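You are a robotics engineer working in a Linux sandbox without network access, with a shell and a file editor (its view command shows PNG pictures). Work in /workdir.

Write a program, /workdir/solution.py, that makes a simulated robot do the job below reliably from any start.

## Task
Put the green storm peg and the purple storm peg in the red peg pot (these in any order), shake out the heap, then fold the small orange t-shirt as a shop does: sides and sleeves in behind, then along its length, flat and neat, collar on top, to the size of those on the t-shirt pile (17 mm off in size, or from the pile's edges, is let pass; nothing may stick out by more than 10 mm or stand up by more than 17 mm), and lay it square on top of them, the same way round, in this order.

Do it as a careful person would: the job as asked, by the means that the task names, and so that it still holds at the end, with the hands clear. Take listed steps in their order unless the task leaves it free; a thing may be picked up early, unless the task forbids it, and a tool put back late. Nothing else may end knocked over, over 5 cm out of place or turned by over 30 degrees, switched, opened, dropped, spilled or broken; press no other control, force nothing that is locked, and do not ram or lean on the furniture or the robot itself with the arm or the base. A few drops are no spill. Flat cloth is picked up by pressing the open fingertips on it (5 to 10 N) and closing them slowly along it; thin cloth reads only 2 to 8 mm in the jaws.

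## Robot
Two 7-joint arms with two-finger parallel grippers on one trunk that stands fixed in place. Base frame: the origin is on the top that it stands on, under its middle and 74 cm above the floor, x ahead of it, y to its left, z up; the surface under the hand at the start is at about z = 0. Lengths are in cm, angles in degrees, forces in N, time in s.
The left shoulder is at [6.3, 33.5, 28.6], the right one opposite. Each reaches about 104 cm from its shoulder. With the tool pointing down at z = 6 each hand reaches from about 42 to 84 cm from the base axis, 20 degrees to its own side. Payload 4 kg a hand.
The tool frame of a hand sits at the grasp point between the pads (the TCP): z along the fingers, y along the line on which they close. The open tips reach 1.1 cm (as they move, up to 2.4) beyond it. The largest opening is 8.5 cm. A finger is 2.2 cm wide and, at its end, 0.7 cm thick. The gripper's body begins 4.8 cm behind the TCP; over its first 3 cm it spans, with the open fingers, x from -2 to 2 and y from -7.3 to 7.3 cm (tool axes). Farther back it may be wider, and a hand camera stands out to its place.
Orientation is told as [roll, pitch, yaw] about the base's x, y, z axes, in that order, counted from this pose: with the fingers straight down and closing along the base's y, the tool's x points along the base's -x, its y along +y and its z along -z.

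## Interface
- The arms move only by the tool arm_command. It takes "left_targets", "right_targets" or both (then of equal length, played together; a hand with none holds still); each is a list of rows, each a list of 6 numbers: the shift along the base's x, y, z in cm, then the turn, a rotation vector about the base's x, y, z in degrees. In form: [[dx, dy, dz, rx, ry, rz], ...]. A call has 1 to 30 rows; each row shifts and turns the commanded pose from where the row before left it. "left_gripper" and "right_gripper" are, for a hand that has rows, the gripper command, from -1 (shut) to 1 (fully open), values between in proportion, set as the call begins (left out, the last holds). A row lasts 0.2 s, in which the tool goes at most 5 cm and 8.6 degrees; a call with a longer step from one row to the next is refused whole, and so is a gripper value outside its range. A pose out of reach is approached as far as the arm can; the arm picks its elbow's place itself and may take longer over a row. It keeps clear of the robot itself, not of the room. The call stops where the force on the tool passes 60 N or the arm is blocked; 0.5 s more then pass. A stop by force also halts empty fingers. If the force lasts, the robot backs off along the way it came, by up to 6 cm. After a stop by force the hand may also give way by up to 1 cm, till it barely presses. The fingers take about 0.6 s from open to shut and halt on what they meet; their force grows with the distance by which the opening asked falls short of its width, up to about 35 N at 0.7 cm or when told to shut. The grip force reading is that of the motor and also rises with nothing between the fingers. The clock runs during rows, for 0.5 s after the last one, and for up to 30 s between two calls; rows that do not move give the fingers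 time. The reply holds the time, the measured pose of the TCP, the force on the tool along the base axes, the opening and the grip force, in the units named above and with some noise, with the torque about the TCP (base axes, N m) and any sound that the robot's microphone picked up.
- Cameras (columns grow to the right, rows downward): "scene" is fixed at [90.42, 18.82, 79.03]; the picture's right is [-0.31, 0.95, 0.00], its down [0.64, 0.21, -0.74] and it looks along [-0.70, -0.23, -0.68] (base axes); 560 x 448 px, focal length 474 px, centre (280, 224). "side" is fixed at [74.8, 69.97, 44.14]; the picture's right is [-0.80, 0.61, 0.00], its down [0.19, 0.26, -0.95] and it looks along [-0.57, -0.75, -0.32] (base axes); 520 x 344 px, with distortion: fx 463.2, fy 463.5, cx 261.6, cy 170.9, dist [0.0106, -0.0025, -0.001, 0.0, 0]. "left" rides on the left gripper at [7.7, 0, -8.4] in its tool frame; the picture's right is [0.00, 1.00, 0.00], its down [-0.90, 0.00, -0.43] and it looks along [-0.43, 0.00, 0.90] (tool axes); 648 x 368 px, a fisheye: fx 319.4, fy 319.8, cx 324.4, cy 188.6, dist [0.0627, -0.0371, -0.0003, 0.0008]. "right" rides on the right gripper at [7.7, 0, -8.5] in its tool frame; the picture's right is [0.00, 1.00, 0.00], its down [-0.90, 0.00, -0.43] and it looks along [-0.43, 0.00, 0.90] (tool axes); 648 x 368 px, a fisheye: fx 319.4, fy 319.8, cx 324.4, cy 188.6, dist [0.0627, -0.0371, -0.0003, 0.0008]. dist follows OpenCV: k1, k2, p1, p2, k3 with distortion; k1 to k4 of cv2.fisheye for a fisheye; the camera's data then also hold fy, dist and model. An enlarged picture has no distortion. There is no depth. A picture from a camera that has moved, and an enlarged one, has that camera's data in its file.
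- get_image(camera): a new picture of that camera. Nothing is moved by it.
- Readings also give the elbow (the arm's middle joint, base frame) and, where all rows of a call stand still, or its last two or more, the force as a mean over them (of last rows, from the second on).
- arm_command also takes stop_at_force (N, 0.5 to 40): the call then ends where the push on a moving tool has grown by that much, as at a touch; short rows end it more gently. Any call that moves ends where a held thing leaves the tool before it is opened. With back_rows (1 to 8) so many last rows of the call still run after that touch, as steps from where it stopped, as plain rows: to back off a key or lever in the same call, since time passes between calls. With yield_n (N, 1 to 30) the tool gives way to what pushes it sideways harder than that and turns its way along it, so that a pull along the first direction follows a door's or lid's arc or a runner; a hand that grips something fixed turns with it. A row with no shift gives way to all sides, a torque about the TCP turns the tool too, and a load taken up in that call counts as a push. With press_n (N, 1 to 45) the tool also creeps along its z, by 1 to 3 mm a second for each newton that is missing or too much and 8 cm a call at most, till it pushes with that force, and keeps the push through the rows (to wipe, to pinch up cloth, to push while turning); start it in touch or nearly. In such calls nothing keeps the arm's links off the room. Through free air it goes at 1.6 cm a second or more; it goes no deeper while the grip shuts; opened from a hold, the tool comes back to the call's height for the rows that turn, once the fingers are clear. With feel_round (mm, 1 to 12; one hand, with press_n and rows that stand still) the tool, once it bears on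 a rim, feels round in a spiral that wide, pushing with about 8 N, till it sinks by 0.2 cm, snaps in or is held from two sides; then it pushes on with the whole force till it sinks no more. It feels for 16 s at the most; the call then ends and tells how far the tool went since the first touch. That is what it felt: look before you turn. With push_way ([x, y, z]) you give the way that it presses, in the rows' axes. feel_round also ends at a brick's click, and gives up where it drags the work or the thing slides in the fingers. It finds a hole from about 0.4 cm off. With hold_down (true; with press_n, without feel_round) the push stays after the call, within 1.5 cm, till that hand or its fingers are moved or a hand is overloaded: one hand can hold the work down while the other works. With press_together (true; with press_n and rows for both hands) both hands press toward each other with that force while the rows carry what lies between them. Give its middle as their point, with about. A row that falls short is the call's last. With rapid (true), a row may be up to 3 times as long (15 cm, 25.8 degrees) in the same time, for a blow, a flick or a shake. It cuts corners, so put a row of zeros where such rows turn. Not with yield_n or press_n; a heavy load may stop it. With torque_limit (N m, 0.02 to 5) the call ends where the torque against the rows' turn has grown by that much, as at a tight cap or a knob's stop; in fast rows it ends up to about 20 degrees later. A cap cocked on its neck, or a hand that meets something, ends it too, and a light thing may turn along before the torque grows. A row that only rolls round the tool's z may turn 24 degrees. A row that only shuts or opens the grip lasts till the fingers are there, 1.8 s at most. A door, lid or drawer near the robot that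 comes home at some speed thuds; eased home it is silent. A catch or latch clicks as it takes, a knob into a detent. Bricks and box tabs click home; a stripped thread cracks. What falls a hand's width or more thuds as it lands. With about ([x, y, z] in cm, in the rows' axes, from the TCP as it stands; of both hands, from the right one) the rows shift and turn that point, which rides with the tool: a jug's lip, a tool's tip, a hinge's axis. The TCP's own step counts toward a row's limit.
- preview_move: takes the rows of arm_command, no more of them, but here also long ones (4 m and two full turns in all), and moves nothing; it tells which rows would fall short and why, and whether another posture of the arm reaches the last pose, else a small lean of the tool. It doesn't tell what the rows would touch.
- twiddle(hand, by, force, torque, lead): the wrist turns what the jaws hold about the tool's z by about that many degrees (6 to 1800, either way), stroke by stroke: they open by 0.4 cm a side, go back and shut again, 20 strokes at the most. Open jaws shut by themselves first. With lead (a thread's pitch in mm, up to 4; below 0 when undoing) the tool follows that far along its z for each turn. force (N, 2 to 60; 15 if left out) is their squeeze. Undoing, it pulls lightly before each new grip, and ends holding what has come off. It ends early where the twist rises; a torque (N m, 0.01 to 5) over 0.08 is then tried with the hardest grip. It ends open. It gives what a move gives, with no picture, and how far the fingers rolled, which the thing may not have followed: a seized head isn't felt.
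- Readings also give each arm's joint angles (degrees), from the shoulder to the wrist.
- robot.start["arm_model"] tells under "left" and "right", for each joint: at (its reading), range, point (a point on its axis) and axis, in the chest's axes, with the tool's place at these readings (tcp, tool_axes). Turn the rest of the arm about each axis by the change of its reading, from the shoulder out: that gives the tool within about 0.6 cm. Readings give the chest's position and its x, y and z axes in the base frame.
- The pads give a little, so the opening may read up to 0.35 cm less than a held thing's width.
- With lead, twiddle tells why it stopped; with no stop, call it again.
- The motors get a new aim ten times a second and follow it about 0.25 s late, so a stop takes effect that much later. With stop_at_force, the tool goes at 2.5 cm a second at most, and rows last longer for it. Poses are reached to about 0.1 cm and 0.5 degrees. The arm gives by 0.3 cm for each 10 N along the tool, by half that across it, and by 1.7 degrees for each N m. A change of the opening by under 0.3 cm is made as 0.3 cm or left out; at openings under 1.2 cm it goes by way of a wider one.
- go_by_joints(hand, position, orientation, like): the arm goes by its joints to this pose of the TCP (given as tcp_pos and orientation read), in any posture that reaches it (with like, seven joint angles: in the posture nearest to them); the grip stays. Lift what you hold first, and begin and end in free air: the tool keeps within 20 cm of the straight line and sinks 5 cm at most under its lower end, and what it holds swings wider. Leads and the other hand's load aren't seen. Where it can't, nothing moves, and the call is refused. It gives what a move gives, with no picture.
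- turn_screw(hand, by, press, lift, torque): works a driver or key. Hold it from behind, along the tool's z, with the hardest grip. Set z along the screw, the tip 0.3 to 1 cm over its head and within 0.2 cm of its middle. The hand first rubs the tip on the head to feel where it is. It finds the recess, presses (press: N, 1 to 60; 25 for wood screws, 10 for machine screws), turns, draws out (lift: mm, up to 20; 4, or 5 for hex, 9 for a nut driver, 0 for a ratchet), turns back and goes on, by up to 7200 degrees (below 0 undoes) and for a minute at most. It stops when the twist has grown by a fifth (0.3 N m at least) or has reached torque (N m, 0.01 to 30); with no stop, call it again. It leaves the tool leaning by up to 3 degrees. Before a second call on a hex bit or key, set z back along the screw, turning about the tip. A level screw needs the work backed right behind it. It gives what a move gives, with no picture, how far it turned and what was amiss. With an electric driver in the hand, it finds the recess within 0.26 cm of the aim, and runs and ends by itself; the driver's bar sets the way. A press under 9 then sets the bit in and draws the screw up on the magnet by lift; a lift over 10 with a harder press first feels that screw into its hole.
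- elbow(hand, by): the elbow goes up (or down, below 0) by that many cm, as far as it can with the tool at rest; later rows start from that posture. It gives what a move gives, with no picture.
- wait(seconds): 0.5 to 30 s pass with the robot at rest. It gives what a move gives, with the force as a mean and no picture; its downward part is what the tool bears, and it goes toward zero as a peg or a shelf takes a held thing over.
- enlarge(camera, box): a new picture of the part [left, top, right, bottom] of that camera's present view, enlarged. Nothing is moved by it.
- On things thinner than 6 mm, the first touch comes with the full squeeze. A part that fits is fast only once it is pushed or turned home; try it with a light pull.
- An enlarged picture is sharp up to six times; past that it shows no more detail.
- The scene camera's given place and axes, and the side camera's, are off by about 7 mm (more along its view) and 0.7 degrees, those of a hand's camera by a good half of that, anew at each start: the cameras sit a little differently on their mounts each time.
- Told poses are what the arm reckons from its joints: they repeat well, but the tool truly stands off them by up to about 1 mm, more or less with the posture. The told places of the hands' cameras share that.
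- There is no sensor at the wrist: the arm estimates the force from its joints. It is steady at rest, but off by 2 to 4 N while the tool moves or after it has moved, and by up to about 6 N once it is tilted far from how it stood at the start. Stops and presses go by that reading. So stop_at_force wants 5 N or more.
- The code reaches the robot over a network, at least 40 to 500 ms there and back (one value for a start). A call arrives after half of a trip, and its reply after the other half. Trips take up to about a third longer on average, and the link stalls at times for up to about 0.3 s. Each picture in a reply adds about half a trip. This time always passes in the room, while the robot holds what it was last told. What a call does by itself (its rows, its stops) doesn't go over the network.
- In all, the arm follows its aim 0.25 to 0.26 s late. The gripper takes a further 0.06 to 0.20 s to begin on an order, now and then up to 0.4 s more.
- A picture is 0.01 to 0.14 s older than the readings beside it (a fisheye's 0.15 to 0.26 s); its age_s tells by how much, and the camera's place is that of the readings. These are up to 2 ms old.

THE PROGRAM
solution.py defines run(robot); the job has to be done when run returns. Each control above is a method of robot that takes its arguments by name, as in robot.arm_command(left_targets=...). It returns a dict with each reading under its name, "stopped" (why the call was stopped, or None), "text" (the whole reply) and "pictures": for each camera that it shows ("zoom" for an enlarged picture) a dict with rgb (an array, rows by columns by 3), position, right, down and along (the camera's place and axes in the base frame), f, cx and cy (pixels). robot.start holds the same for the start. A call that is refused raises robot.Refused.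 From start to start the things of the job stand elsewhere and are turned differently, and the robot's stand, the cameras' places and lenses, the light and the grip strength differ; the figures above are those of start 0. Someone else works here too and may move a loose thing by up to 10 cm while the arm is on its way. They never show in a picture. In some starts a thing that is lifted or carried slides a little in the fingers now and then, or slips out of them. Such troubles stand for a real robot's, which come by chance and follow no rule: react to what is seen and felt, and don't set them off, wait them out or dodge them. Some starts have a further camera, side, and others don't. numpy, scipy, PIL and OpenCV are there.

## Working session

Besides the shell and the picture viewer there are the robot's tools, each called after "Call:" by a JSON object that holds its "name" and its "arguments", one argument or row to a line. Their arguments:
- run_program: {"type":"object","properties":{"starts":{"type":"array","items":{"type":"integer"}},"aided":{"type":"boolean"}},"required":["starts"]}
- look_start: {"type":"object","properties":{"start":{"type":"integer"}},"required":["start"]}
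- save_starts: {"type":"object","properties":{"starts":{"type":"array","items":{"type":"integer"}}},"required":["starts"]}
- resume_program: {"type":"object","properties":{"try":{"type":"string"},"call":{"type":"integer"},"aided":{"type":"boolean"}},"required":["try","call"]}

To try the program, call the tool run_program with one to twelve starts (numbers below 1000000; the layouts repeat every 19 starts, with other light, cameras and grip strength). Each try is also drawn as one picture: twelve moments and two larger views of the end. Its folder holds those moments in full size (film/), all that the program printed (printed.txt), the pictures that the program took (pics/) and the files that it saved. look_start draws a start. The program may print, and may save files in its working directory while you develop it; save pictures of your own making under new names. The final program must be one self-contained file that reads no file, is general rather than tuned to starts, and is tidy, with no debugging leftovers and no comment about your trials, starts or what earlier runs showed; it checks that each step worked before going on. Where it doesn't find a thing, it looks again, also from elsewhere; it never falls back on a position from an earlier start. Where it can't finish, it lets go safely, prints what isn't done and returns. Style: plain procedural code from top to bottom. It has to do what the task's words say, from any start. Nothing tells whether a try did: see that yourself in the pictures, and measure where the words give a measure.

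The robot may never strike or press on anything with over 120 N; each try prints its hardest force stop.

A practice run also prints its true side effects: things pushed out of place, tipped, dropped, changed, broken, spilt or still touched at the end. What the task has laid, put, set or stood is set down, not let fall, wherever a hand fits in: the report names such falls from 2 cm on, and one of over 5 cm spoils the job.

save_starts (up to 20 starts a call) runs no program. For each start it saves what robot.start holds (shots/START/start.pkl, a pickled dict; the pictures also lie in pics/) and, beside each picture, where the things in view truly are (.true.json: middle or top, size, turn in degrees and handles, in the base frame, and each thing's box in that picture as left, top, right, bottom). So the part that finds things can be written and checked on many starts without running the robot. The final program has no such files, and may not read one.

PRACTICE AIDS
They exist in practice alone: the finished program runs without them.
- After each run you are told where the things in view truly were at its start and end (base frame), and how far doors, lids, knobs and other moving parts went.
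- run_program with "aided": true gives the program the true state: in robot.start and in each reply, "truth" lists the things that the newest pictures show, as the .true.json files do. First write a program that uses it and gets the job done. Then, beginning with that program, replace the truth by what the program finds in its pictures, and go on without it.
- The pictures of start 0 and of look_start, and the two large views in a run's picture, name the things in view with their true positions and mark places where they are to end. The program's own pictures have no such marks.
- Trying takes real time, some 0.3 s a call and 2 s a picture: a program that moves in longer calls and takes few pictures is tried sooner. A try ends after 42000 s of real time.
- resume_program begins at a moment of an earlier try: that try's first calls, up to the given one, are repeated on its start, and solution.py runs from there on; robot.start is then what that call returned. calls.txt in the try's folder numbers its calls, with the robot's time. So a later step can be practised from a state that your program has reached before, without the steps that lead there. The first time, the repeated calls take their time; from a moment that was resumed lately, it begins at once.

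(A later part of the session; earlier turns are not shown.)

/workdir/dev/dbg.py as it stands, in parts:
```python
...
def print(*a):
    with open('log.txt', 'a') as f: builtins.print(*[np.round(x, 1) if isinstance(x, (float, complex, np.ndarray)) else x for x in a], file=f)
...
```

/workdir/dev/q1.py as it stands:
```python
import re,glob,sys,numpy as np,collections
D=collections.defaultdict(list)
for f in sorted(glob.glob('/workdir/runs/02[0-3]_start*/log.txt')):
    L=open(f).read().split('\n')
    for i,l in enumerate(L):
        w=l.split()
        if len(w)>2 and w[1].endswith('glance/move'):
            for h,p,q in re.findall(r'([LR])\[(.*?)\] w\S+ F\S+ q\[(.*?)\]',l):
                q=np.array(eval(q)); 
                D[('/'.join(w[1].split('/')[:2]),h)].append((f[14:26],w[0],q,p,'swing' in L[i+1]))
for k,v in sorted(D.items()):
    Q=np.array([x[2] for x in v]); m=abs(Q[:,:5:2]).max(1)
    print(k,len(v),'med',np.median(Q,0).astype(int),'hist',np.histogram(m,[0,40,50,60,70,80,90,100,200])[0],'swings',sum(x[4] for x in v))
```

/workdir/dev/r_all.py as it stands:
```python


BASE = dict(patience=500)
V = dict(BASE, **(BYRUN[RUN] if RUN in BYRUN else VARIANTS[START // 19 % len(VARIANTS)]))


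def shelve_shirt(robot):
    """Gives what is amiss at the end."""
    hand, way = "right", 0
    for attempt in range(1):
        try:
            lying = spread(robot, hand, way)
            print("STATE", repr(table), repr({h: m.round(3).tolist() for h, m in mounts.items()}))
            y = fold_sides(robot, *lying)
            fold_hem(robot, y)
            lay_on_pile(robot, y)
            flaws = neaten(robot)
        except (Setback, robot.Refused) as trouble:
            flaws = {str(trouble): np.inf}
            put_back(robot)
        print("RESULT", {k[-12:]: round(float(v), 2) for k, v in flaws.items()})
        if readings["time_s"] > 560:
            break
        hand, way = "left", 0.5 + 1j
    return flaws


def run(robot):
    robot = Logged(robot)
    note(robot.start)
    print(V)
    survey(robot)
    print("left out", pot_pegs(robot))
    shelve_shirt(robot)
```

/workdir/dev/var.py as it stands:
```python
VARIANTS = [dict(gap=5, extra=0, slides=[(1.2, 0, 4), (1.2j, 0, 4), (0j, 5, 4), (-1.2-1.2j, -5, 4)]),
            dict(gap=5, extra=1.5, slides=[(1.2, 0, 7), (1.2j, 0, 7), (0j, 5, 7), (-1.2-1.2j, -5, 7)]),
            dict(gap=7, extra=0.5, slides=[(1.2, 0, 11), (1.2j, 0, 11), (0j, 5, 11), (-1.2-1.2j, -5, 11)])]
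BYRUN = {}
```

```bash
cd /workdir/dev; cat >> q1.py <<'E'
print()
for k,v in sorted(D.items()):
    Q=np.radians(np.array([x[2] for x in v])); m=abs(np.sin(Q[:,1])*np.sin(Q[:,2]))
    print(k,len(v),np.histogram(m,[0,.1,.2,.3,.4,.5,.6,1])[0])
for x in D[('look/look','R')]:
    q=np.radians(x[2])
    if abs(np.sin(q[1])*np.sin(q[2]))>.3: print(x[0],x[1],x[2],x[4])
E
python3 q1.py | sed -n '/^$/,$p'; cd ../runs; grep -l "pull_straight.*blocked" 02*/log.txt; grep -h "pull_straight.*blocked" 02*/log.txt | sed -E 's/^([0-9]+ \S+) .* R\[/\1 R[/'
```

```text
('drag/come_down', 'L') 150 [94 35 15  4  2  0  0]
('drag/come_down', 'R') 150 [36 49 19 28  3  3 12]
('find_room/take_stock', 'L') 87 [74  9  4  0  0  0  0]
('find_room/take_stock', 'R') 87 [80  2  5  0  0  0  0]
('glance/move', 'L') 12 [3 0 0 0 2 5 2]
('glance/move', 'R') 15 [7 6 1 0 0 1 0]
('inspect/close_ups', 'L') 348 [195  68  52  19   8   6   0]
('lay_on_pile/close_ups', 'R') 98 [74 20  4  0  0  0  0]
('lay_on_pile/take_stock', 'L') 49 [ 0  8 41  0  0  0  0]
('lay_on_pile/take_stock', 'R') 49 [49  0  0  0  0  0  0]
('look/glance', 'L') 9 [4 5 0 0 0 0 0]
('look/glance', 'R') 9 [9 0 0 0 0 0 0]
('look/look', 'L') 551 [362  85  49  40   6   7   2]
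('look/look', 'R') 551 [227 148  77  59  14  24   2]
('pinch/come_down', 'L') 506 [138 141  56  53  79  28  11]
('pinch/come_down', 'R') 499 [110  86  71  66  47  51  68]
('pot_pegs/glance', 'L') 72 [72  0  0  0  0  0  0]
('pot_pegs/peg_in_pot', 'R') 72 [49 23  0  0  0  0  0]
('pot_pegs/take_stock', 'L') 72 [72  0  0  0  0  0  0]
('pot_pegs/take_stock', 'R') 72 [72  0  0  0  0  0  0]
('shelve_shirt/lay_on_pile', 'L') 49 [49  0  0  0  0  0  0]
('shelve_shirt/lay_on_pile', 'R') 98 [72 24  2  0  0  0  0]
('spread/take_hold', 'L') 52 [40  5  3  3  0  1  0]
('spread/take_hold', 'R') 35 [22 10  0  0  3  0  0]
('survey/glance', 'L') 144 [144   0   0   0   0   0   0]
('survey/glance', 'R') 144 [72  0 36 31  5  0  0]
021_start688 99 [ 26  19 -70  60  34 110 -82] False
021_start688 111 [ 38  21 -59  55  35 111 -81] False
021_start688 119 [ 38  22 -59  54  35 112 -82] False
021_start688 373 [-72 -35 -80  54 -35 113 -29] False
021_start688 381 [-72 -32 -86  54 -30 111 -32] False
021_start688 388 [-66 -29 -82  60 -25 107 -30] False
021_start688 451 [ 26  20 -72  60  35 111 -83] False
021_start688 463 [ 38  22 -60  54  36 112 -82] False
021_start688 471 [ 38  22 -59  54  35 112 -81] False
021_start691 98 [ 55  30 -49  38  41 116 -80] False
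021_start704 132 [ 42  30 -60  44  44 115 -77] False
021_start704 139 [ 44  28 -51  44  38 113 -74] False
021_start704 179 [ 44  28 -52  44  39 113 -75] False
021_start704 318 [ 94  25  60  49 -13 106 -44] False
021_start704 326 [ 95  25  61  49 -14 106 -43] False
021_start708 84 [ 42  29 -58  44  43 115 -76] False
021_start708 128 [ 42  28 -55  44  41 114 -76] False
021_start708 194 [ 43  28 -54  44  40 114 -75] False
021_start719 98 [ 54  30 -51  40  42 116 -81] False
021_start719 251 [ 56  29 -44  39  38 116 -79] False
021_start719 323 [ 53  30 -54  40  43 117 -82] False
021_start719 336 [ 47  25 -54  48  37 113 -82] False
021_start719 344 [ 49  24 -48  47  35 113 -80] False
021_start719 351 [ 55  29 -47  40  39 116 -80] False
021_start719 391 [ 54  30 -50  40  41 116 -80] False
021_start731 114 [ 49  27 -53  45  40 115 -81] False
021_start731 327 [101  25  60  48 -12 108 -51] True
021_start731 341 [-76 -36 -82  49 -37 114 -31] False
021_start731 352 [-76 -33 -90  49 -31 112 -35] False
021_start731 364 [ -77  -30 -101   49  -24  110  -40] False
021_start733 98 [ 46  26 -46  44  36 112 -73] False
021_start734 145 [ 78  35  51  82 -25  73 -26] True
021_start734 323 [-77 -37 -69  59 -39 112 -15] False
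021_start734 331 [-76 -31 -82  58 -30 108 -23] True
021_start741 60 [ 40  27 -56  46  40 113 -76] False
021_start741 101 [ 39  29 -63  46  44 115 -78] False
021_start741 114 [ 30  23 -62  54  37 111 -76] False
021_start741 123 [ 30  23 -63  54  37 111 -75] False
021_start741 379 [ 40  28 -58  46  41 114 -76] False
021_start741 386 [ 42  26 -51  46  37 112 -74] False
021_start741 425 [ 41  27 -55  45  40 114 -75] False
021_start751 120 [ 29  24 -76  58  41 114 -87] False
021_start751 141 [ 22  19 -73  62  34 110 -82] False
021_start751 377 [ 29  24 -74  57  40 114 -85] False
021_start751 449 [-66 -35 -69  63 -34 111 -21] False
021_start751 457 [-65 -30 -77  62 -27 108 -27] False
021_start751 464 [-68 -31 -82  58 -29 109 -30] False
021_start754 99 [ 53  28 -50  41  40 116 -80] False
021_start754 304 [-79 -37 -84  45 -39 116 -34] False
021_start754 312 [-79 -35 -91  45 -34 114 -36] False
021_start754 319 [-82 -36 -94  40 -36 115 -39] False
022_start760 60 [ 42  28 -55  45  40 114 -75] False
022_start760 99 [ 39  30 -64  45  46 116 -78] False
022_start760 112 [ 34  22 -56  52  35 110 -74] False
022_start760 121 [ 34  23 -56  52  36 111 -74] False
022_start763 98 [ 51  28 -52  43  40 116 -81] False
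022_start778 99 [ 26  24 -70  55  40 112 -78] False
022_start780 114 [ 46  30 -53  40  42 115 -75] False
022_start786 98 [ 46  26 -56  47  39 114 -82] False
022_start786 301 [-69 -35 -75  58 -34 112 -25] False
022_start786 309 [-69 -32 -80  57 -30 110 -28] False
022_start791 365 [ 26  25 -73  55  42 113 -79] False
022_start800 98 [ 47  26 -55  46  39 114 -82] False
022_start808 99 [ 32  24 -72  56  40 113 -86] False
022_start808 263 [-67 -35 -69  61 -35 112 -21] False
022_start808 272 [-65 -28 -81  61 -25 107 -30] False
022_start812 105 [ 28  20 -70  59  36 111 -82] False
022_start822 99 [ 45  26 -47  45  36 112 -73] False
022_start823 99 [ 28  21 -70  58  36 112 -83] False
022_start823 134 [-68 -35 -69  61 -35 112 -21] False
022_start823 142 [-66 -30 -79  61 -27 108 -28] False
022_start823 339 [-67 -33 -73  61 -32 111 -24] False
022_start823 347 [-67 -30 -79  60 -28 109 -27] True
022_start834 98 [ 44  26 -58  48  40 114 -83] False
022_start834 290 [ 46  26 -56  48  39 114 -82] False
022_start834 297 [ 48  24 -50  48  36 113 -80] False
022_start834 369 [ 43  29 -67  47  45 117 -86] False
023_start857 105 [ 48  27 -55  45  40 115 -82] False
023_start858 100 [ 49  27 -54  46  39 114 -82] False
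023_start862 99 [ 46  26 -57  47  39 114 -83] False
023_start862 153 [-70 -36 -72  58 -37 113 -24] False
023_start862 161 [-69 -32 -80  57 -30 110 -29] False
023_start862 168 [-77 -36 -86  47 -36 114 -35] False
023_start862 221 [-71 -38 -68  58 -40 115 -22] False
023_start862 232 [-69 -32 -80  58 -30 110 -29] False
023_start862 239 [-82 -38 -90  39 -40 117 -39] False
023_start862 279 [ 93  27  46  41  -8 110 -55] False
023_start862 291 [-80 -39 -82  44 -42 117 -34] False
023_start862 301 [-79 -35 -92  44 -34 114 -38] False
023_start874 99 [ 39  27 -57  47  40 113 -76] False
023_start879 98 [ 45  26 -47  44  36 112 -74] False
023_start888 99 [ 26  21 -72  60  36 111 -84] False
023_start888 166 [ 27  20 -71  60  36 111 -82] False
023_start891 99 [ 48  27 -56  46  40 115 -83] False
023_start899 115 [ 28  22 -73  58  38 112 -84] False
023_start903 98 [ 31  21 -67  58  36 112 -82] False
023_start906 99 [ 54  29 -47  40  39 115 -79] False
023_start911 110 [-83 -38 -77  50 -43 115 -23] False
023_start911 119 [-83 -34 -88  50 -34 112 -27] False
021_start688/log.txt
021_start731/log.txt
021_start734/log.txt
021_start751/log.txt
021_start754/log.txt
022_start786/log.txt
022_start808/log.txt
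022_start823/log.txt
023_start862/log.txt
023_start911/log.txt
379 spread/pull_straight/drag/move R[21,-5.9,0.4,178.1,0.7,0.2] w1.95 F[0,0,2] q[-77,-52,-113,131,-70,50,12]
348 spread/pull_straight/drag/move R[20.7,-7.6,0.5,178.4,0.4,0.2] w1.95 F[1,-2,1] q[-77,-53,-110,134,-72,52,17]
349 pull_straight/drag/lift/move R[20.7,-7.7,0.5,178.4,0.5,0.2] w1.95 F[-1,0,1] q[-77,-53,-110,134,-72,52,17]
350 pull_straight/drag/lift/move R[20.7,-7.6,0.5,178.4,0.4,0.2] w1.95 F[1,0,2] q[-77,-53,-110,134,-72,52,17]
351 pull_straight/drag/lift/move R[20.7,-7.6,0.5,178.4,0.4,0.2] w1.95 F[-1,-1,0] q[-77,-53,-110,134,-72,52,17]
329 spread/pull_straight/drag/move R[18.1,-12.9,0.5,178.1,-1.8,-2.9] w2.0 F[2,-1,0] q[-77,-54,-106,141,-71,53,23]
455 spread/pull_straight/drag/move R[17.7,-12,0.5,178.2,-1.5,-2.1] w1.98 F[1,-3,-1] q[-77,-51,-109,141,-72,50,21]
310 spread/pull_straight/drag/move R[20.6,-5.6,0.4,178.6,0.4,0.3] w1.98 F[0,1,2] q[-77,-51,-114,131,-70,49,11]
307 spread/pull_straight/drag/move R[18.6,-11,0.4,178.6,-0.2,-0.4] w2.04 F[-1,-1,2] q[-77,-52,-109,140,-74,50,23]
270 spread/pull_straight/drag/move R[16.4,-12.8,0.5,178.2,-2.6,-4.5] w2.05 F[2,0,0] q[-76,-49,-112,140,-67,48,15]
140 spread/pull_straight/drag/move R[17.6,-12.1,0.5,178,-0.9,-2.3] w2.0 F[-1,0,-1] q[-76,-50,-110,141,-72,48,20]
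345 spread/pull_straight/drag/move R[18.1,-11,0.4,177.7,-0.7,-0.7] w1.93 F[0,0,-1] q[-77,-51,-110,140,-73,50,21]
159 spread/pull_straight/drag/move R[19.9,-9.3,0.4,178.1,0.5,0.1] w2.05 F[1,2,0] q[-77,-52,-109,137,-74,51,20]
228 spread/pull_straight/drag/move R[18.9,-10.7,0.4,178.5,0,0.1] w2.0 F[0,3,-1] q[-77,-52,-108,140,-75,51,24]
229 pull_straight/drag/lift/move R[18.9,-10.7,0.8,178.6,0.1,-0.0] w2.0 F[0,0,-1] q[-77,-51,-108,140,-74,50,23]
230 pull_straight/drag/lift/move R[18.9,-10.7,0.8,178.6,0.1,-0.0] w2.0 F[0,0,-1] q[-77,-51,-108,140,-74,50,23]
297 spread/pull_straight/drag/move R[21.5,-4.7,0.4,178.2,0.3,0.3] w2.0 F[1,2,0] q[-78,-53,-112,129,-70,52,10]
298 pull_straight/drag/lift/move R[21.5,-4.7,0.4,178.2,0.3,0.3] w2.0 F[0,2,0] q[-78,-53,-112,129,-70,52,10]
299 pull_straight/drag/lift/move R[21.6,-4.8,0.5,178.2,0.3,0.2] w2.0 F[-1,1,0] q[-78,-53,-112,129,-70,52,10]
300 pull_straight/drag/lift/move R[21.5,-4.8,1,178.3,0.3,0.3] w2.0 F[-1,2,-1] q[-78,-52,-112,129,-68,52,9]
116 spread/pull_straight/drag/move R[21.4,-8.1,0.4,178,0.3,0.3] w1.99 F[0,0,1] q[-78,-56,-106,134,-74,56,20]
117 pull_straight/drag/lift/move R[21.4,-8.1,0.4,178,0.3,0.2] w1.99 F[0,1,1] q[-78,-56,-106,134,-73,56,20]
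```

```bash
cd /workdir/dev; mkdir -p old/r023; cp p?_*.py dbg.py var.py r_all.py old/r023/; cat j1.py _b.py t13.py; head -20 ../runs/023_start857/calls.txt | cut -c1-250; ls ../runs/023_start857 | head -30
```

```text
import numpy as np,cv2,sys
exec(open('p1_arms.py').read()+open('p2_see.py').read()+open('p3_pegs.py').read()+open('p4_cloth.py').read())
from lays import lays
np.set_printoptions(precision=1,suppress=True,linewidth=250)
def load(f):
    d=np.load(f); cloth=[coloured(v,ORANGE) for v in d['view']]; heights=d['z'].astype(np.float32); agreement=d['q'].astype(np.float32)
    shirt = ndimage.binary_opening(np.logical_and(*cloth), iterations=2)
    enclosed = np.logical_and(*[np.maximum.accumulate(shirt[:, ::way], axis=1)[:, ::way] for way in (1, -1)])
    sure = ndimage.binary_erosion(ndimage.binary_closing(np.logical_and(*cloth), iterations=2), iterations=6) & (agreement > 0.35)
    smooth = ndimage.maximum_filter(heights, 3) - ndimage.minimum_filter(heights, 3) < 0.8
    table['pile']=(d['pile'][0],d['pile'][1],d['pile'][2].real,d['pile'][3].real)
    return shirt, ndimage.binary_opening(enclosed & ~cloth[0] & (PATCH.real < 3), iterations=5), heights * ndimage.binary_opening(sure & smooth, iterations=3)
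if __name__=='__main__':
  for c in lays(sys.argv[1:]):
    n=c['J'][-1][0]; shirt,printed,heights=load(f"{c['d']}/rel_{n:02d}.npz")
    lost=(c['hung'][:2,2]-c['up'][0][0][2]).min()<-3
    x,y=PATCH[shirt].real,PATCH[shirt].imag
    _, heading, L, W = box(PATCH[shirt]); skew = wrap(4 * np.angle(heading, deg=True)) / 4
    mid=complex(x.max() + x.min(), y.max() + y.min()) / 2
    def reaches(mask,way,span):
        along=(PATCH[mask]-mid)/turn(skew)/way
        return np.array([along.real[abs(along.imag - at) < 0.5].max(initial=0) for at in span])
    level=np.median(heights[heights>0])
    top=heights>level-0.6
    e=reaches(shirt,-1,np.arange(-7,8)); s=[reaches(shirt,w,np.arange(-9,8)) for w in (1j,-1j)]
    band=[reaches(shirt,w,np.arange(-8,7))-reaches(top,w,np.arange(-8,7)) for w in (1j,-1j)]
    print(c['d'][14:].replace('start',''),n,'LOST' if lost else '    ','fold ptp %.1f'%np.ptp(e),'side ptp',np.ptp(s,axis=1),'band',np.array([ndimage.minimum_filter1d(b,4).max() for b in band]),np.median(band,axis=1),'fill %.3f'%(ndimage.binary_fill_holes(shirt|printed).sum()/100/L/W))
"""Pegs into their pot; then a heaped t-shirt is shaken out, folded and laid on the pile.

Lengths are in cm, angles in degrees. Points and directions on the table are complex numbers x + iy.
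"""
from contextlib import suppress
from functools import partial
from itertools import combinations

import cv2
import numpy as np
from scipy import ndimage, optimize
from scipy.spatial import cKDTree
from scipy.spatial.transform import Rotation

HANDS = ("left", "right")
SIDE = {"left": 1, "right": -1}
OTHER = {"left": "right", "right": "left"}
SHOULDER = {"left": 6 + 33j, "right": 6 - 33j}
SHOULDER_Z, UPPER_ARM, FOREARM, HAND = 28.6, 42.1, 31.4, 33.3
TIP = 2.3  # the fingertips' reach beyond the TCP
DOWN = np.diag([-1.0, 1.0, -1.0])
OPEN = 8.5

readings = {}
mounts = {hand: np.zeros(6) for hand in HANDS}
table = {}


class Setback(Exception):
    """A step did not work."""


# ---------------------------------------------------------------- arms

def unit(v):
    return v / (abs(v) + 1e-9)


def turn(degrees):
    return np.exp(1j * np.radians(degrees))


def wrap(angle):
    return (angle + 180) % 360 - 180


def pose(point, z, yaw, lean=0j):
    """Where the fingertips are, the hand's yaw, and the way and angle that the fingers lean."""
    return np.array([point.real, point.imag, z, yaw, lean.real, lean.imag])


def spot(p):
    return p[0] + 1j * p[1]


def raised(p, by):
    return p + [0, 0, by, 0, 0, 0]


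def tool_axes(p):
    lean = Rotation.from_rotvec([p[5], -p[4], 0], degrees=True)
    return (lean * Rotation.from_euler("z", p[3], degrees=True)).as_matrix() @ DOWN


def tcp(p):
    return p[:3] - TIP * tool_axes(p)[:, 2]


def easy_yaw(hand, point):
    """The yaw at which the last joint is in the middle of its range."""
    return 180 + np.angle(point - SHOULDER[hand], deg=True)


def pose_of(hand):
    axes = Rotation.from_euler("xyz", readings[hand + "_orientation"], degrees=True).as_matrix() @ DOWN
    along = axes[:, 2]
    lean = unit(spot(along)) * np.degrees(np.arctan2(abs(spot(along)), -along[2]))
    level = Rotation.from_rotvec([-lean.imag, lean.real, 0], degrees=True).as_matrix() @ axes @ DOWN
    tip = readings[hand + "_tcp_pos"] + TIP * along
    about = easy_yaw(hand, spot(tip - HAND * along)) - SIDE[hand] * readings[hand + "_joint angles"][6]
    return pose(spot(tip), tip[2], about + wrap(np.angle(spot(level[:, 0]), deg=True) - about), lean)


def leaned(hand, p, way=None, most=60):
    """The pose, leaned along a way as little as the arm needs to get there; None if that does not help."""
    way = unit(spot(p) - SHOULDER[hand]) if way is None else way
    leans = spot(p[4:]) + way * np.array(sorted(range(-most, most + 1), key=abs))
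    out, down = leans / (abs(leans) + 1e-9) * np.sin(np.radians(abs(leans))), np.cos(np.radians(abs(leans)))
    level, height = spot(p) - HAND * out - SHOULDER[hand], p[2] + HAND * down - SHOULDER_Z
    far = np.hypot(abs(level), height)
    bend = np.arccos(np.clip((FOREARM ** 2 + far ** 2 - UPPER_ARM ** 2) / (2 * FOREARM * far), -1, 1))
    rise = np.arctan2(height, abs(level)) - bend
    wrist = np.cos(rise) * (out / unit(level)).real - np.sin(rise) * down
    good = (far > 26) & (far < 71) & (abs(level) > 14) & (wrist > np.cos(np.radians(111)))
    return pose(spot(p), p[2], p[3], leans[good.argmax()]) if good.any() else None


def within_reach(hand, p):
    better = leaned(hand, p)
    return p if better is None else better


def note(reply):
    readings.update({k: v for k, v in reply.items() if k != "pictures"})
    return reply


def jaws(width):
    return float(np.clip(2 * width / OPEN - 1, -1, 1))


def row_between(a, b):
    rotation = Rotation.from_matrix(tool_axes(b) @ tool_axes(a).T).as_rotvec(degrees=True)
    return [float(v) for v in np.r_[tcp(b) - tcp(a), rotation]]


def move(robot, ways, widths=None, step=4.4, twist=8.2, **options):
    """Take each hand through its poses, all hands in step. True if no stop cut that short."""
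    last = {h: pose_of(h) for h in ways}
    wished = dict(last)
    rows = {h: [] for h in ways}
    legs = len(next(iter(ways.values())))
    for leg, pace in enumerate(np.broadcast_to(step, legs)):
        lines = {h: np.array([last[h]] + [within_reach(h, p) for p in np.linspace(wished[h], ways[h][leg], 9)[1:]]) for h in ways}
        shifts = np.diff(list(lines.values()), axis=1)
        effort = np.maximum(np.linalg.norm(shifts[..., :3], axis=2) / pace, np.linalg.norm(shifts[..., 3:], axis=2) / twist)
        clock = np.r_[0, np.cumsum(effort.max(0) + 1e-6)]
        ticks = np.linspace(0, clock[-1], int(np.ceil(clock[-1])) + 1)
        for h, line in lines.items():
            line = np.array([np.interp(ticks, clock, column) for column in line.T]).T
            rows[h] += [row_between(a, b) for a, b in zip(line, line[1:])]
            last[h], wished[h] = line[-1], ways[h][leg]
    for first in range(0, len(rows[h]), 30):
        call = {h + "_targets": r[first:first + 30] for h, r in rows.items()}
        call.update({h + "_gripper": jaws(w) for h, w in (widths or {}).items()})
        if note(robot.arm_command(**call, **options))["stopped"]:
            return False
    return True


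def arrived(goals, within=1.0):
    return all(np.linalg.norm(pose_of(h)[:3] - p[:3]) < within for h, p in goals.items())


def grip(robot, hands, width, rows=1, **options):
    call = {h + "_targets": [[0.0] * 6] * rows for h in hands}
    call.update({h + "_gripper": jaws(width) for h in hands})
    note(robot.arm_command(**call, **options))


def swing_to(robot, hand, p):
    """Go by joints, into the arm's ordinary posture."""
    angles = Rotation.from_matrix(tool_axes(p) @ DOWN).as_euler("xyz", degrees=True)
    with suppress(robot.Refused):
        note(robot.go_by_joints(hand=hand, position=tcp(p).tolist(), orientation=angles.tolist(), like=[0, 10, 0, 85, 0, 70, 0]))


def yaws_for(hand, points, closings, others=()):
    """Yaws that close the jaws along these directions at these points, easy on the wrist and with room for the camera."""
    points = np.array(points)
    yaws = np.degrees(np.unwrap(np.angle(closings))) - 90
    obstacles = np.array([0j, *SHOULDER.values(), *others])

    def cost(choice):
        room = abs((points - 8 * turn(choice))[:, None] - obstacles).min()
        return abs(choice - easy_yaw(hand, points)).max() + 25 * max(0, 13 - room)

    return min((yaws + 180 * k for k in range(-1, 5)), key=cost)


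# ---------------------------------------------------------------- cameras

PX = 5  # pixels per cm in views from above
CORNER = -4 - 62j
GRID = CORNER + (np.arange(78 * PX)[:, None] + 1j * np.arange(140 * PX)) / PX

# Hue range, least saturation.
ORANGE, YELLOW, RED = (6, 17, 105), (19, 34, 100), (168, 185, 100)
PEGS = {"green": (45, 82, 65), "purple": (122, 160, 55)}


def remounted(cam, fix):
    axes = np.array([cam["right"], cam["down"], cam["along"]])
    right, down, along = Rotation.from_rotvec(fix[3:], degrees=True).as_matrix() @ axes
    return dict(cam, position=cam["position"] + fix[:3] @ axes, right=right, down=down, along=along)


def picture(robot, hand):
    return remounted(robot.get_image(camera=hand)["pictures"][hand], mounts[hand])


def lens(cam, angle):
    if "dist" not in cam:
        return np.tan(angle) / (angle + 1e-9)
    return 1 + sum(k * angle ** (2 * n + 2) for n, k in enumerate(cam["dist"]))


def project(cam, points, z):
    d = np.stack([points.real, points.imag, np.full(points.shape, z)], -1) - cam["position"]
    off = d @ cam["right"] + 1j * (d @ cam["down"])
    angle = np.arctan2(abs(off), d @ cam["along"])
    off = unit(off) * np.where(angle < 1.3, angle * lens(cam, angle), 99)
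    return np.float32(cam["cx"] + cam["f"] * off.real), np.float32(cam["cy"] + cam.get("fy", cam["f"]) * off.imag)


def rays(cam, pixels):
    off = (pixels[:, 0] - cam["cx"]) / cam["f"] + 1j * (pixels[:, 1] - cam["cy"]) / cam["fy"]
    angle = abs(off)
    for _ in range(6):
        angle = abs(off) / lens(cam, angle)
    off = unit(off) * np.sin(angle)
    return np.c_[off.real, off.imag, np.cos(angle)] @ np.array([cam["right"], cam["down"], cam["along"]])


def from_above(cam, z):
    """The picture redrawn as a map of the level z."""
    return cv2.remap(cam["rgb"], *project(cam, GRID, z), cv2.INTER_LINEAR)


def ray_gap(a, b, in_a, in_b):
    """By what angle the rays of matched pixels in two pictures miss each other."""
    line = b["position"] - a["position"]
    ray_b = rays(b, in_b)
    across_a, across_b = np.cross(line, rays(a, in_a)), np.cross(line, ray_b)
    return np.degrees((across_a * ray_b).sum(1) / np.sqrt((across_a ** 2 + across_b ** 2).sum(1)))


def calibrate(views):
    """Find how the hand cameras sit on their mounts, from features that several views share."""
    sift = cv2.SIFT_create(contrastThreshold=0.015)
    features = []
    for _, cam in views:
        grey = cv2.cvtColor(cam["rgb"], cv2.COLOR_RGB2GRAY)
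        points, looks = sift.detectAndCompute(grey[:len(grey) * 2 // 3 - 10], None)  # above the fingers
        features.append((np.array([p.pt for p in points]), looks))
    pairs = []
    for i, j in combinations(range(len(views)), 2):
        if min(len(features[i][0]), len(features[j][0])) < 10:
            continue
        best = cv2.BFMatcher().knnMatch(features[i][1], features[j][1], k=2)
        best = [a for a, b in best if a.distance < 0.8 * b.distance]
        in_i, in_j = features[i][0][[m.queryIdx for m in best]], features[j][0][[m.trainIdx for m in best]]
        near = abs(ray_gap(views[i][1], views[j][1], in_i, in_j)) < 1.5
        pairs.append((i, j, in_i[near], in_j[near]))

    def gaps(fixes):
        cams = [remounted(cam, fixes[:6] if hand == "left" else fixes[6:]) for hand, cam in views]
        return np.concatenate([ray_gap(cams[i], cams[j], a, b) for i, j, a, b in pairs] + [0.1 * fixes] * 6)

    fixes = np.zeros(12)
    for scale in (0.5, 0.1):
        fixes = optimize.least_squares(gaps, fixes, loss="cauchy", f_scale=scale).x
    mounts.update(left=fixes[:6], right=fixes[6:])


# ---------------------------------------------------------------- shapes

def disc(radius):
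    return cv2.getStructuringElement(cv2.MORPH_ELLIPSE, (2 * int(radius * PX) + 1,) * 2)


def grown(mask, radius):
    return cv2.dilate(np.uint8(mask), disc(radius)) > 0


def closed(mask, radius):
    return cv2.morphologyEx(np.uint8(mask), cv2.MORPH_CLOSE, disc(radius)) > 0


def coloured(view, colour):
    low, high, saturation = colour
    h, s, v = cv2.split(cv2.cvtColor(view, cv2.COLOR_RGB2HSV).astype(np.int16))
    return ((h - low) % 180 <= high - low) & (s > saturation) & (v > 20)


def blob(mask, thinnest):
    """The largest patch that is somewhere at least so thick, without its holes."""
    count, labels, stats, _ = cv2.connectedComponentsWithStats(cv2.morphologyEx(np.uint8(mask), cv2.MORPH_OPEN, disc(thinnest / 2)))
    core = labels == 1 + stats[1:, cv2.CC_STAT_AREA].argmax() if count > 1 else labels > 0
    return ndimage.binary_fill_holes(mask & grown(core, thinnest * 0.6))


def area(mask):
    return mask.sum() / PX ** 2


def evenly(corners, gap=0.5):
    """Points at even gaps along a closed line."""
    line = np.r_[corners, corners[0]]
    gone = np.r_[0, np.cumsum(abs(np.diff(line)))]
    return np.interp(np.linspace(0, gone[-1], round(gone[-1] / gap), endpoint=False), gone, line)


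def course(line):
    return unit(np.roll(line, -1) - np.roll(line, 1))


def outline(mask):
    """The mask's border, anticlockwise."""
    border = max(cv2.findContours(np.uint8(mask), cv2.RETR_EXTERNAL, cv2.CHAIN_APPROX_NONE)[0], key=len)[:, 0]
    line = ndimage.gaussian_filter1d(GRID[border[:, 1], border[:, 0]], 1.5, mode="wrap")
    line = line if (line.conj() * np.roll(line, -1)).imag.sum() > 0 else line[::-1]
    return evenly(line - 0.5j / PX * course(line))


def flat(points):
    return np.c_[points.real, points.imag]


def box(points):
    """Middle, long direction, length and width of the least rectangle round the points."""
    (x, y), (a, b), angle = cv2.minAreaRect(np.float32(flat(points)))
    return x + 1j * y, turn(angle + 90 * (a < b)), max(a, b), min(a, b)


def align(shape, points, weights):
    """The origin and heading that lay the shape's points best on their partners."""
    a, b = np.average(shape, weights=weights), np.average(points, weights=weights)
    heading = unit((weights * (points - b) * (shape - a).conj()).sum())
    return b - heading * a, heading


def fit(shape, border, origin, heading):
    """Lay a shape's outline on a border, heeding the parts that match; gives origin, heading and each point's miss."""
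    tree = cKDTree(flat(border))
    for scale in np.geomspace(3, 0.5, 40):
        miss, nearest = tree.query(flat(origin + heading * shape))
        origin, heading = align(shape, border[nearest], 1 / (1 + (miss / scale) ** 2) ** 2)
    return origin, heading, miss


# ---------------------------------------------------------------- things

POT_RIM, POT_RADIUS, PILE_TOP = 6.4, 5.1, 6.3


def find_table_edge(cam):
    profile = np.median(from_above(cam, 0)[:, abs(GRID[0].imag - 8) < 22], axis=1)
    change = np.linalg.norm(profile[4:] - profile[:-4], axis=1)
    x = GRID[2:-2, 0].real
    return x[((change > 14) & (x > 48)).argmax()] + 0.3


def find_tray_side(cam, pot):
    """How far to the left the pot and what it stands on reach."""
    view = from_above(cam, 0.8)
    tint = cv2.GaussianBlur(cv2.cvtColor(view, cv2.COLOR_RGB2LAB), (5, 5), 0)[..., 1:].astype(float)
    near = (abs(GRID - pot) < 30) & (GRID.real > 13) & (GRID.real < table["edge"] - 1) & ~grown(coloured(view, ORANGE), 1)
    bare = np.median(tint[near & (GRID.imag > pot.imag)], axis=0)
    labels, _ = ndimage.label(cv2.morphologyEx(np.uint8(near & (np.linalg.norm(tint - bare, axis=-1) > 7)), cv2.MORPH_OPEN, disc(0.6)))
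    tray = np.isin(labels, labels[abs(GRID - pot) < POT_RADIUS]) & (labels > 0)
    return np.max(GRID[tray].imag, initial=pot.imag + POT_RADIUS)


def find_pot(cam, region):
    """The middle of the pot, from the far half of its rim; on the near side the wall shows too."""
    points = GRID[blob(ndimage.binary_fill_holes(closed(coloured(from_above(cam, POT_RIM), RED) & region, 1.5)), 1.5)]
    if len(points) < 55 * PX ** 2:
        return None
    ways = unit(points.mean() - spot(cam["position"])) * turn(np.linspace(-100, 100, 25))
    extents = (points[:, None] / ways).real.max(0) - POT_RADIUS
    best = optimize.least_squares(lambda middle: flat(ways) @ middle - extents, flat(points).mean(0), loss="cauchy", f_scale=0.15)
    return spot(best.x) if np.median(abs(best.fun)) < 0.3 else None


def find_peg(name, cam, region):
    """Middle, long direction and length of what shows of a peg."""
    mask = blob(closed(coloured(from_above(cam, 1.5), PEGS[name]) & region, 0.9), 0.8)
    return box(GRID[mask])[:3] if 2 < area(mask) < 28 else None


def find_pile(cam, region):
    """Middle of the pile's top shirt, the direction of its collar, its length and width."""
    mask = blob(coloured(from_above(cam, PILE_TOP - 0.8), YELLOW) & region, 3)
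    if area(mask) < 300:
        return None
    middle, heading, length, width = box(outline(mask))
    own = (GRID[mask] - middle) / heading
    collar = np.sign((own.real < 2 - length / 2).sum() - (own.real > length / 2 - 2).sum())  # the neck leaves its end emptier
    return middle, heading * (collar or 1), length + 0.6, width + 0.6  # with the rounded rim


def find_cloth(cam, z=0.3):
    mask = blob(coloured(from_above(cam, z), ORANGE), 1.6)
    if area(mask) < 60:
        raise Setback("the shirt is not in view")
    return mask


def shows_print(cam, mask):
    return area(blob(mask & ~coloured(from_above(cam, 0.3), ORANGE), 1.5)) > 12


# The shirt's left half, from the middle of the neck to the middle of the hem; the collar points along +1.
HALF = np.array([-1.3, -1.1 + 3j, 5.3j, -0.9 + 6.4j, -4.5 + 13.8j, -11.2 + 24.6j, -19.1 + 19.4j, -17.9 + 16j, -43 + 15.2j, -43])
SLEEVE_TOP, SLEEVE_LOW, ARMPIT, HEM_CORNER = HALF[5:9]
LENGTH = 43
SHIRT = evenly(np.r_[HALF, HALF[-2:0:-1].conj()])


def find_neck(border):
    """The border's point in the middle of the neck, the collar's direction, and by what angle the border's course differs there."""
    steps = np.arange(-26, 27)
    apart = course(border)[(np.arange(len(border))[:, None] + steps) % len(border)] / course(SHIRT)[steps]
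    headings = unit(apart.mean(1))
    misfits = np.angle(apart / headings[:, None], deg=True).std(1)
    k = misfits.argmin()
    return k, headings[k], misfits[k]


# ---------------------------------------------------------------- looking round

def glance(robot, goals, width=OPEN):
    """Bring empty hands to rest at these poses, and unwind an arm whose joints have wandered."""
    goals = {h: within_reach(h, p) for h, p in goals.items()}
    move(robot, {h: [p, p, p] for h, p in goals.items()}, {h: width for h in goals}, step=8, twist=15, rapid=True)
    for hand, goal in goals.items():
        if not arrived({hand: goal}) or np.abs(readings[hand + "_joint angles"][:5:2]).max() > 100:
            swing_to(robot, hand, goal)


def survey(robot):
    swing_to(robot, "left", pose(40 + 35j, 38, 150))
    swing_to(robot, "right", pose(40 - 25j, 38, 210))
    views = []
    for left, right in ((pose(35 + 45j, 30, 110, 10j), pose(32 - 22j, 30, 260, -10j)),
                        (pose(45 + 35j, 33, 220, 10), pose(45 - 5j, 33, 130)),
                        (pose(40 + 12j, 30, 90, -5j), pose(42 - 30j, 36, 170, -12)),
                        (pose(32 + 22j, 48, 180, 14), pose(32 - 15j, 48, 180, 14))):
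        glance(robot, {"left": left, "right": right})
        views += [(h, picture(robot, h)) for h in HANDS]
    calibrate(views)
    table["edge"] = max(find_table_edge(remounted(cam, mounts[h])) for h, cam in views[-2:])


def take_stock(robot, needed, pegs=()):
    """Find things on the table with both hands' cameras; what both see in the same place is not on the floor."""
    things = {"pile": (find_pile, YELLOW, PILE_TOP), "pot": (find_pot, RED, POT_RIM)}
    things.update({name: (partial(find_peg, name), colour, 1.5) for name, colour in PEGS.items()})
    wanted, seen = [*needed, *pegs], set()
    for name in pegs:
        table.pop(name, None)
    for shift in (0, 6 - 14j, 4 + 14j, -4 - 6j):
        glance(robot, {"left": pose(32 + 22j + shift, 48, 180, 14), "right": pose(32 - 15j + shift, 48, 180, 14)})
        cams = [picture(robot, h) for h in HANDS]
        for name in wanted:
            finder, colour, z = things[name]
            both = np.logical_and(*[grown(coloured(from_above(cam, z), colour), 1.5) for cam in cams]) & around(0, np.inf)
            if name in PEGS and "pile" in table:
                both &= ~around(table["pile"][0], 20)
            for cam in sorted(cams, key=lambda cam: -abs(GRID[both] - spot(cam["position"])).sum()):
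                found = finder(cam, grown(both, 3))
                if found is not None:
                    table[name] = found
                    seen.add(name)
        if len(seen) == len(wanted):
            return
    for name in needed:
        if name not in seen:
            raise Setback(f"the {name} was not found")


def around(point, radius=16):
    return (abs(GRID - point) < radius) & (GRID.real < table["edge"] + 2)


def let_go(robot):
    """Set down what the hands hold, where they are, and lift them clear."""
    for hand in HANDS:
        if (holds_peg(hand) or 0.05 < readings[hand + "_grip_width"] < 0.8) and around(spot(pose_of(hand)), 1).any():
            move(robot, {hand: [raised(pose_of(hand), 0.8 - pose_of(hand)[2])]}, step=1, stop_at_force=8)
    grip(robot, HANDS, 2.5)
    move(robot, {h: [raised(pose_of(h), max(0, 16 - pose_of(h)[2]))] for h in HANDS}, step=3)


# ---------------------------------------------------------------- pegs

def holds_peg(hand):
    return 1.2 < readings[hand + "_grip_width"] < 2.3


def over_pot(hand, z):
    """The pose that reaches the pot's floor, raised to this height."""
    return raised(within_reach(hand, pose(table["pot"], 0, easy_yaw(hand, table["pot"]))), z)


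def peg_in_pot(robot, hand, name):
    pot = table["pot"]
    glance(robot, {hand: pose(pot - 3 * unit(pot - SHOULDER[hand]), 26, easy_yaw(hand, pot))})
    cam = picture(robot, hand)
    pot = find_pot(cam, around(pot)) or pot
    return area(coloured(from_above(cam, 3), PEGS[name]) & around(pot, POT_RADIUS - 0.5)) > 2


def way_to_room(cam, name, peg, along):
    """Which way the peg has to go for the jaws to fit round it; 0 if they do."""
    other = next(colour for key, colour in PEGS.items() if key != name)
    near = (GRID[coloured(from_above(cam, 1.5), other)] - peg) / along
    near = near[(abs(near.real) < 1.4) & (abs(near.imag) < 2.6)]
    if len(near) > 0.3 * PX ** 2:
        return -1j * along * np.sign(near.imag.mean())
    return unit(peg - table["pot"]) * (abs(peg + np.array([4.5j, -4.5j]) * along - table["pot"]).min() < POT_RADIUS)


def slide_peg(robot, hand, peg, way):
    yaw = yaws_for(hand, [peg], [1j * way])[0]
    move(robot, {hand: [pose(peg, 12, yaw), pose(peg, 2.6, yaw)]}, {hand: 0}, step=[4, 2])
    grip(robot, [hand], 0, 2, press_n=6)
    move(robot, {hand: [pose(peg + 2.5 * way, pose_of(hand)[2], yaw)]}, step=0.5, press_n=6)
    move(robot, {hand: [raised(pose_of(hand), 10)]}, step=3)


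def take_peg(robot, hand, name):
    peg, along, _ = table[name]
    yaw = yaws_for(hand, [peg], [1j * along])[0]
    for height in (20, 14, 14, 14, 14, 14):
        # The hand leans as it will have to in the pot, so that the peg comes down level.
        lean = spot(over_pot(hand, 0)[4:]) * turn(yaw - over_pot(hand, 0)[3])
        move(robot, {hand: [pose(peg, height, yaw, lean)] * 3}, {hand: 3.4})
        cam = picture(robot, hand)
        found = find_peg(name, cam, around(peg))
        if found is None:
            break
        before, (peg, along, _) = peg, found
        yaw += wrap(2 * (np.angle(along, deg=True) - yaw)) / 2
        if height > 14 or abs(peg - before) > 1.5:
            continue
        way = way_to_room(cam, name, peg, along)
        if way:
            slide_peg(robot, hand, peg, way)
            continue
        at_peg = pose(peg, 0.7 + 1.1 * np.sin(np.radians(abs(lean))), yaw, lean)
        move(robot, {hand: [raised(at_peg, 5)]})
        move(robot, {hand: [at_peg]}, step=1, stop_at_force=8)
        if pose_of(hand)[2] < 1.9:
            grip(robot, [hand], 1.0)
        if move(robot, {hand: [raised(at_peg, 9)] * 3}, step=3) and holds_peg(hand):
            return
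    raise Setback(f"the {name} peg is not in the jaws")


def put_peg(robot, hand):
    """From beside the pot, where it is in plain view, carry the peg over its rim and set it down."""
    beside = pose_of(hand)
    for _ in range(3):
        pot = find_pot(picture(robot, hand), around(table["pot"]))
        if pot is not None:
            table["pot"] = pot
            if not (holds_peg(hand) and move(robot, {hand: [over_pot(hand, 9), over_pot(hand, 7.5)]}, step=3)):
                raise Setback("a peg was lost on the way")
            move(robot, {hand: [over_pot(hand, 2.1)]}, step=0.5, stop_at_force=7)
            red = coloured(picture(robot, hand)["rgb"], RED)
            sides = [half.mean() for half in np.array_split(red, 2, axis=1)]
            if pose_of(hand)[2] < 4.3 and min(sides) > 0.04:
                grip(robot, [hand], 2.5)
                move(robot, {hand: [over_pot(hand, 10)]}, step=3)
                return
            move(robot, {hand: [over_pot(hand, 9), beside]}, step=3)
        beside = pose(table["pot"] + 15, beside[2] + 6, yaws_for(hand, [table["pot"] + 15], [1])[0])
        move(robot, {hand: [beside] * 3}, step=3)
    raise Setback("the pot was not found with the peg in hand")


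def pot_pegs(robot):
    """Returns the pegs that are still out of the pot."""
    left = list(PEGS)
    for _ in range(7):
        try:
            take_stock(robot, ("pile", "pot"), left)
            away = {name: abs(table[name][0] - table["pot"]) if name in table else 0 for name in left}
            name = max(left, key=away.get)
            hand = "right" if table["pot"].imag < 10 else "left"
            if away[name] > POT_RADIUS - 1:
                glance(robot, {OTHER[hand]: pose(36 + 36j * SIDE[OTHER[hand]], 40, 180)})
                take_peg(robot, hand, name)
                put_peg(robot, hand)
            if peg_in_pot(robot, hand, name):
                left.remove(name)
        except (Setback, robot.Refused) as trouble:
            print("Trying again:", trouble)
            let_go(robot)
        if not left:
            break
    return left

import glob,re,json,os,numpy as np,cv2
exec(open('p1_arms.py').read()); exec(open('p2_see.py').read())
def load(f):
    c=json.load(open(f[:-4]+'.json')); c={k:(np.array(v) if isinstance(v,list) else v) for k,v in c.items()}
    c['rgb']=cv2.imread(f)[...,::-1].copy(); return c
if __name__=='__main__':
  rows=[]
  for f in sorted(glob.glob('/workdir/runs/02[12]_start*/log.txt')+glob.glob('/workdir/runs/019_start*/log.txt')):
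    cur=None
    for l in open(f):
        w=l.split()
        if not w: continue
        if 'picture right' in l and ' open ' in l: op=float(re.search(r'open (\S+)',l)[1]); n=int(w[0])
        if w[0]=='span': span=w[1]
        if w[0]=='neck':
            cur=[f[14:26],n,span,float(w[3]),float(w[2]),op,'']; span='-'
            if cur[3]<=17 and abs(cur[4])<78: rows.append(cur)
        elif cur and w[0] in('left','right') and w[1]=='tip': cur[6]+=f' k{w[6]}/{w[2]}/{w[4]}'
        elif cur and w[0]=='fit' and 'area' in w: cur.append(w[4]); cur=None
        elif cur and w[0]=='Trying': cur.append(w[-1]); cur=None
  for r in sorted(rows,key=lambda r:r[5])[:45]: print(*r)
1 6.1 s go_by_joints
2 13.2 s go_by_joints
3 15.3 s arm_command
4 15.6 s get_image
5 16.0 s get_image
6 19.5 s arm_command
7 19.8 s get_image
8 20.2 s get_image
9 23.3 s arm_command
10 23.6 s get_image
11 24.0 s get_image
12 26.8 s arm_command
13 27.1 s get_image
14 27.5 s get_image
15 33.1 s arm_command
16 33.4 s get_image
17 33.8 s get_image
18 36.5 s arm_command
19 40.1 s arm_command
20 40.4 s get_image
calls.txt
film
film.png
log.txt
pics
printed.txt
rel_00.npz
rel_01.npz
rel_02.npz
rel_03.npz
rel_04.npz
rel_05.npz
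rel_06.npz
rel_07.npz
solution.py
```

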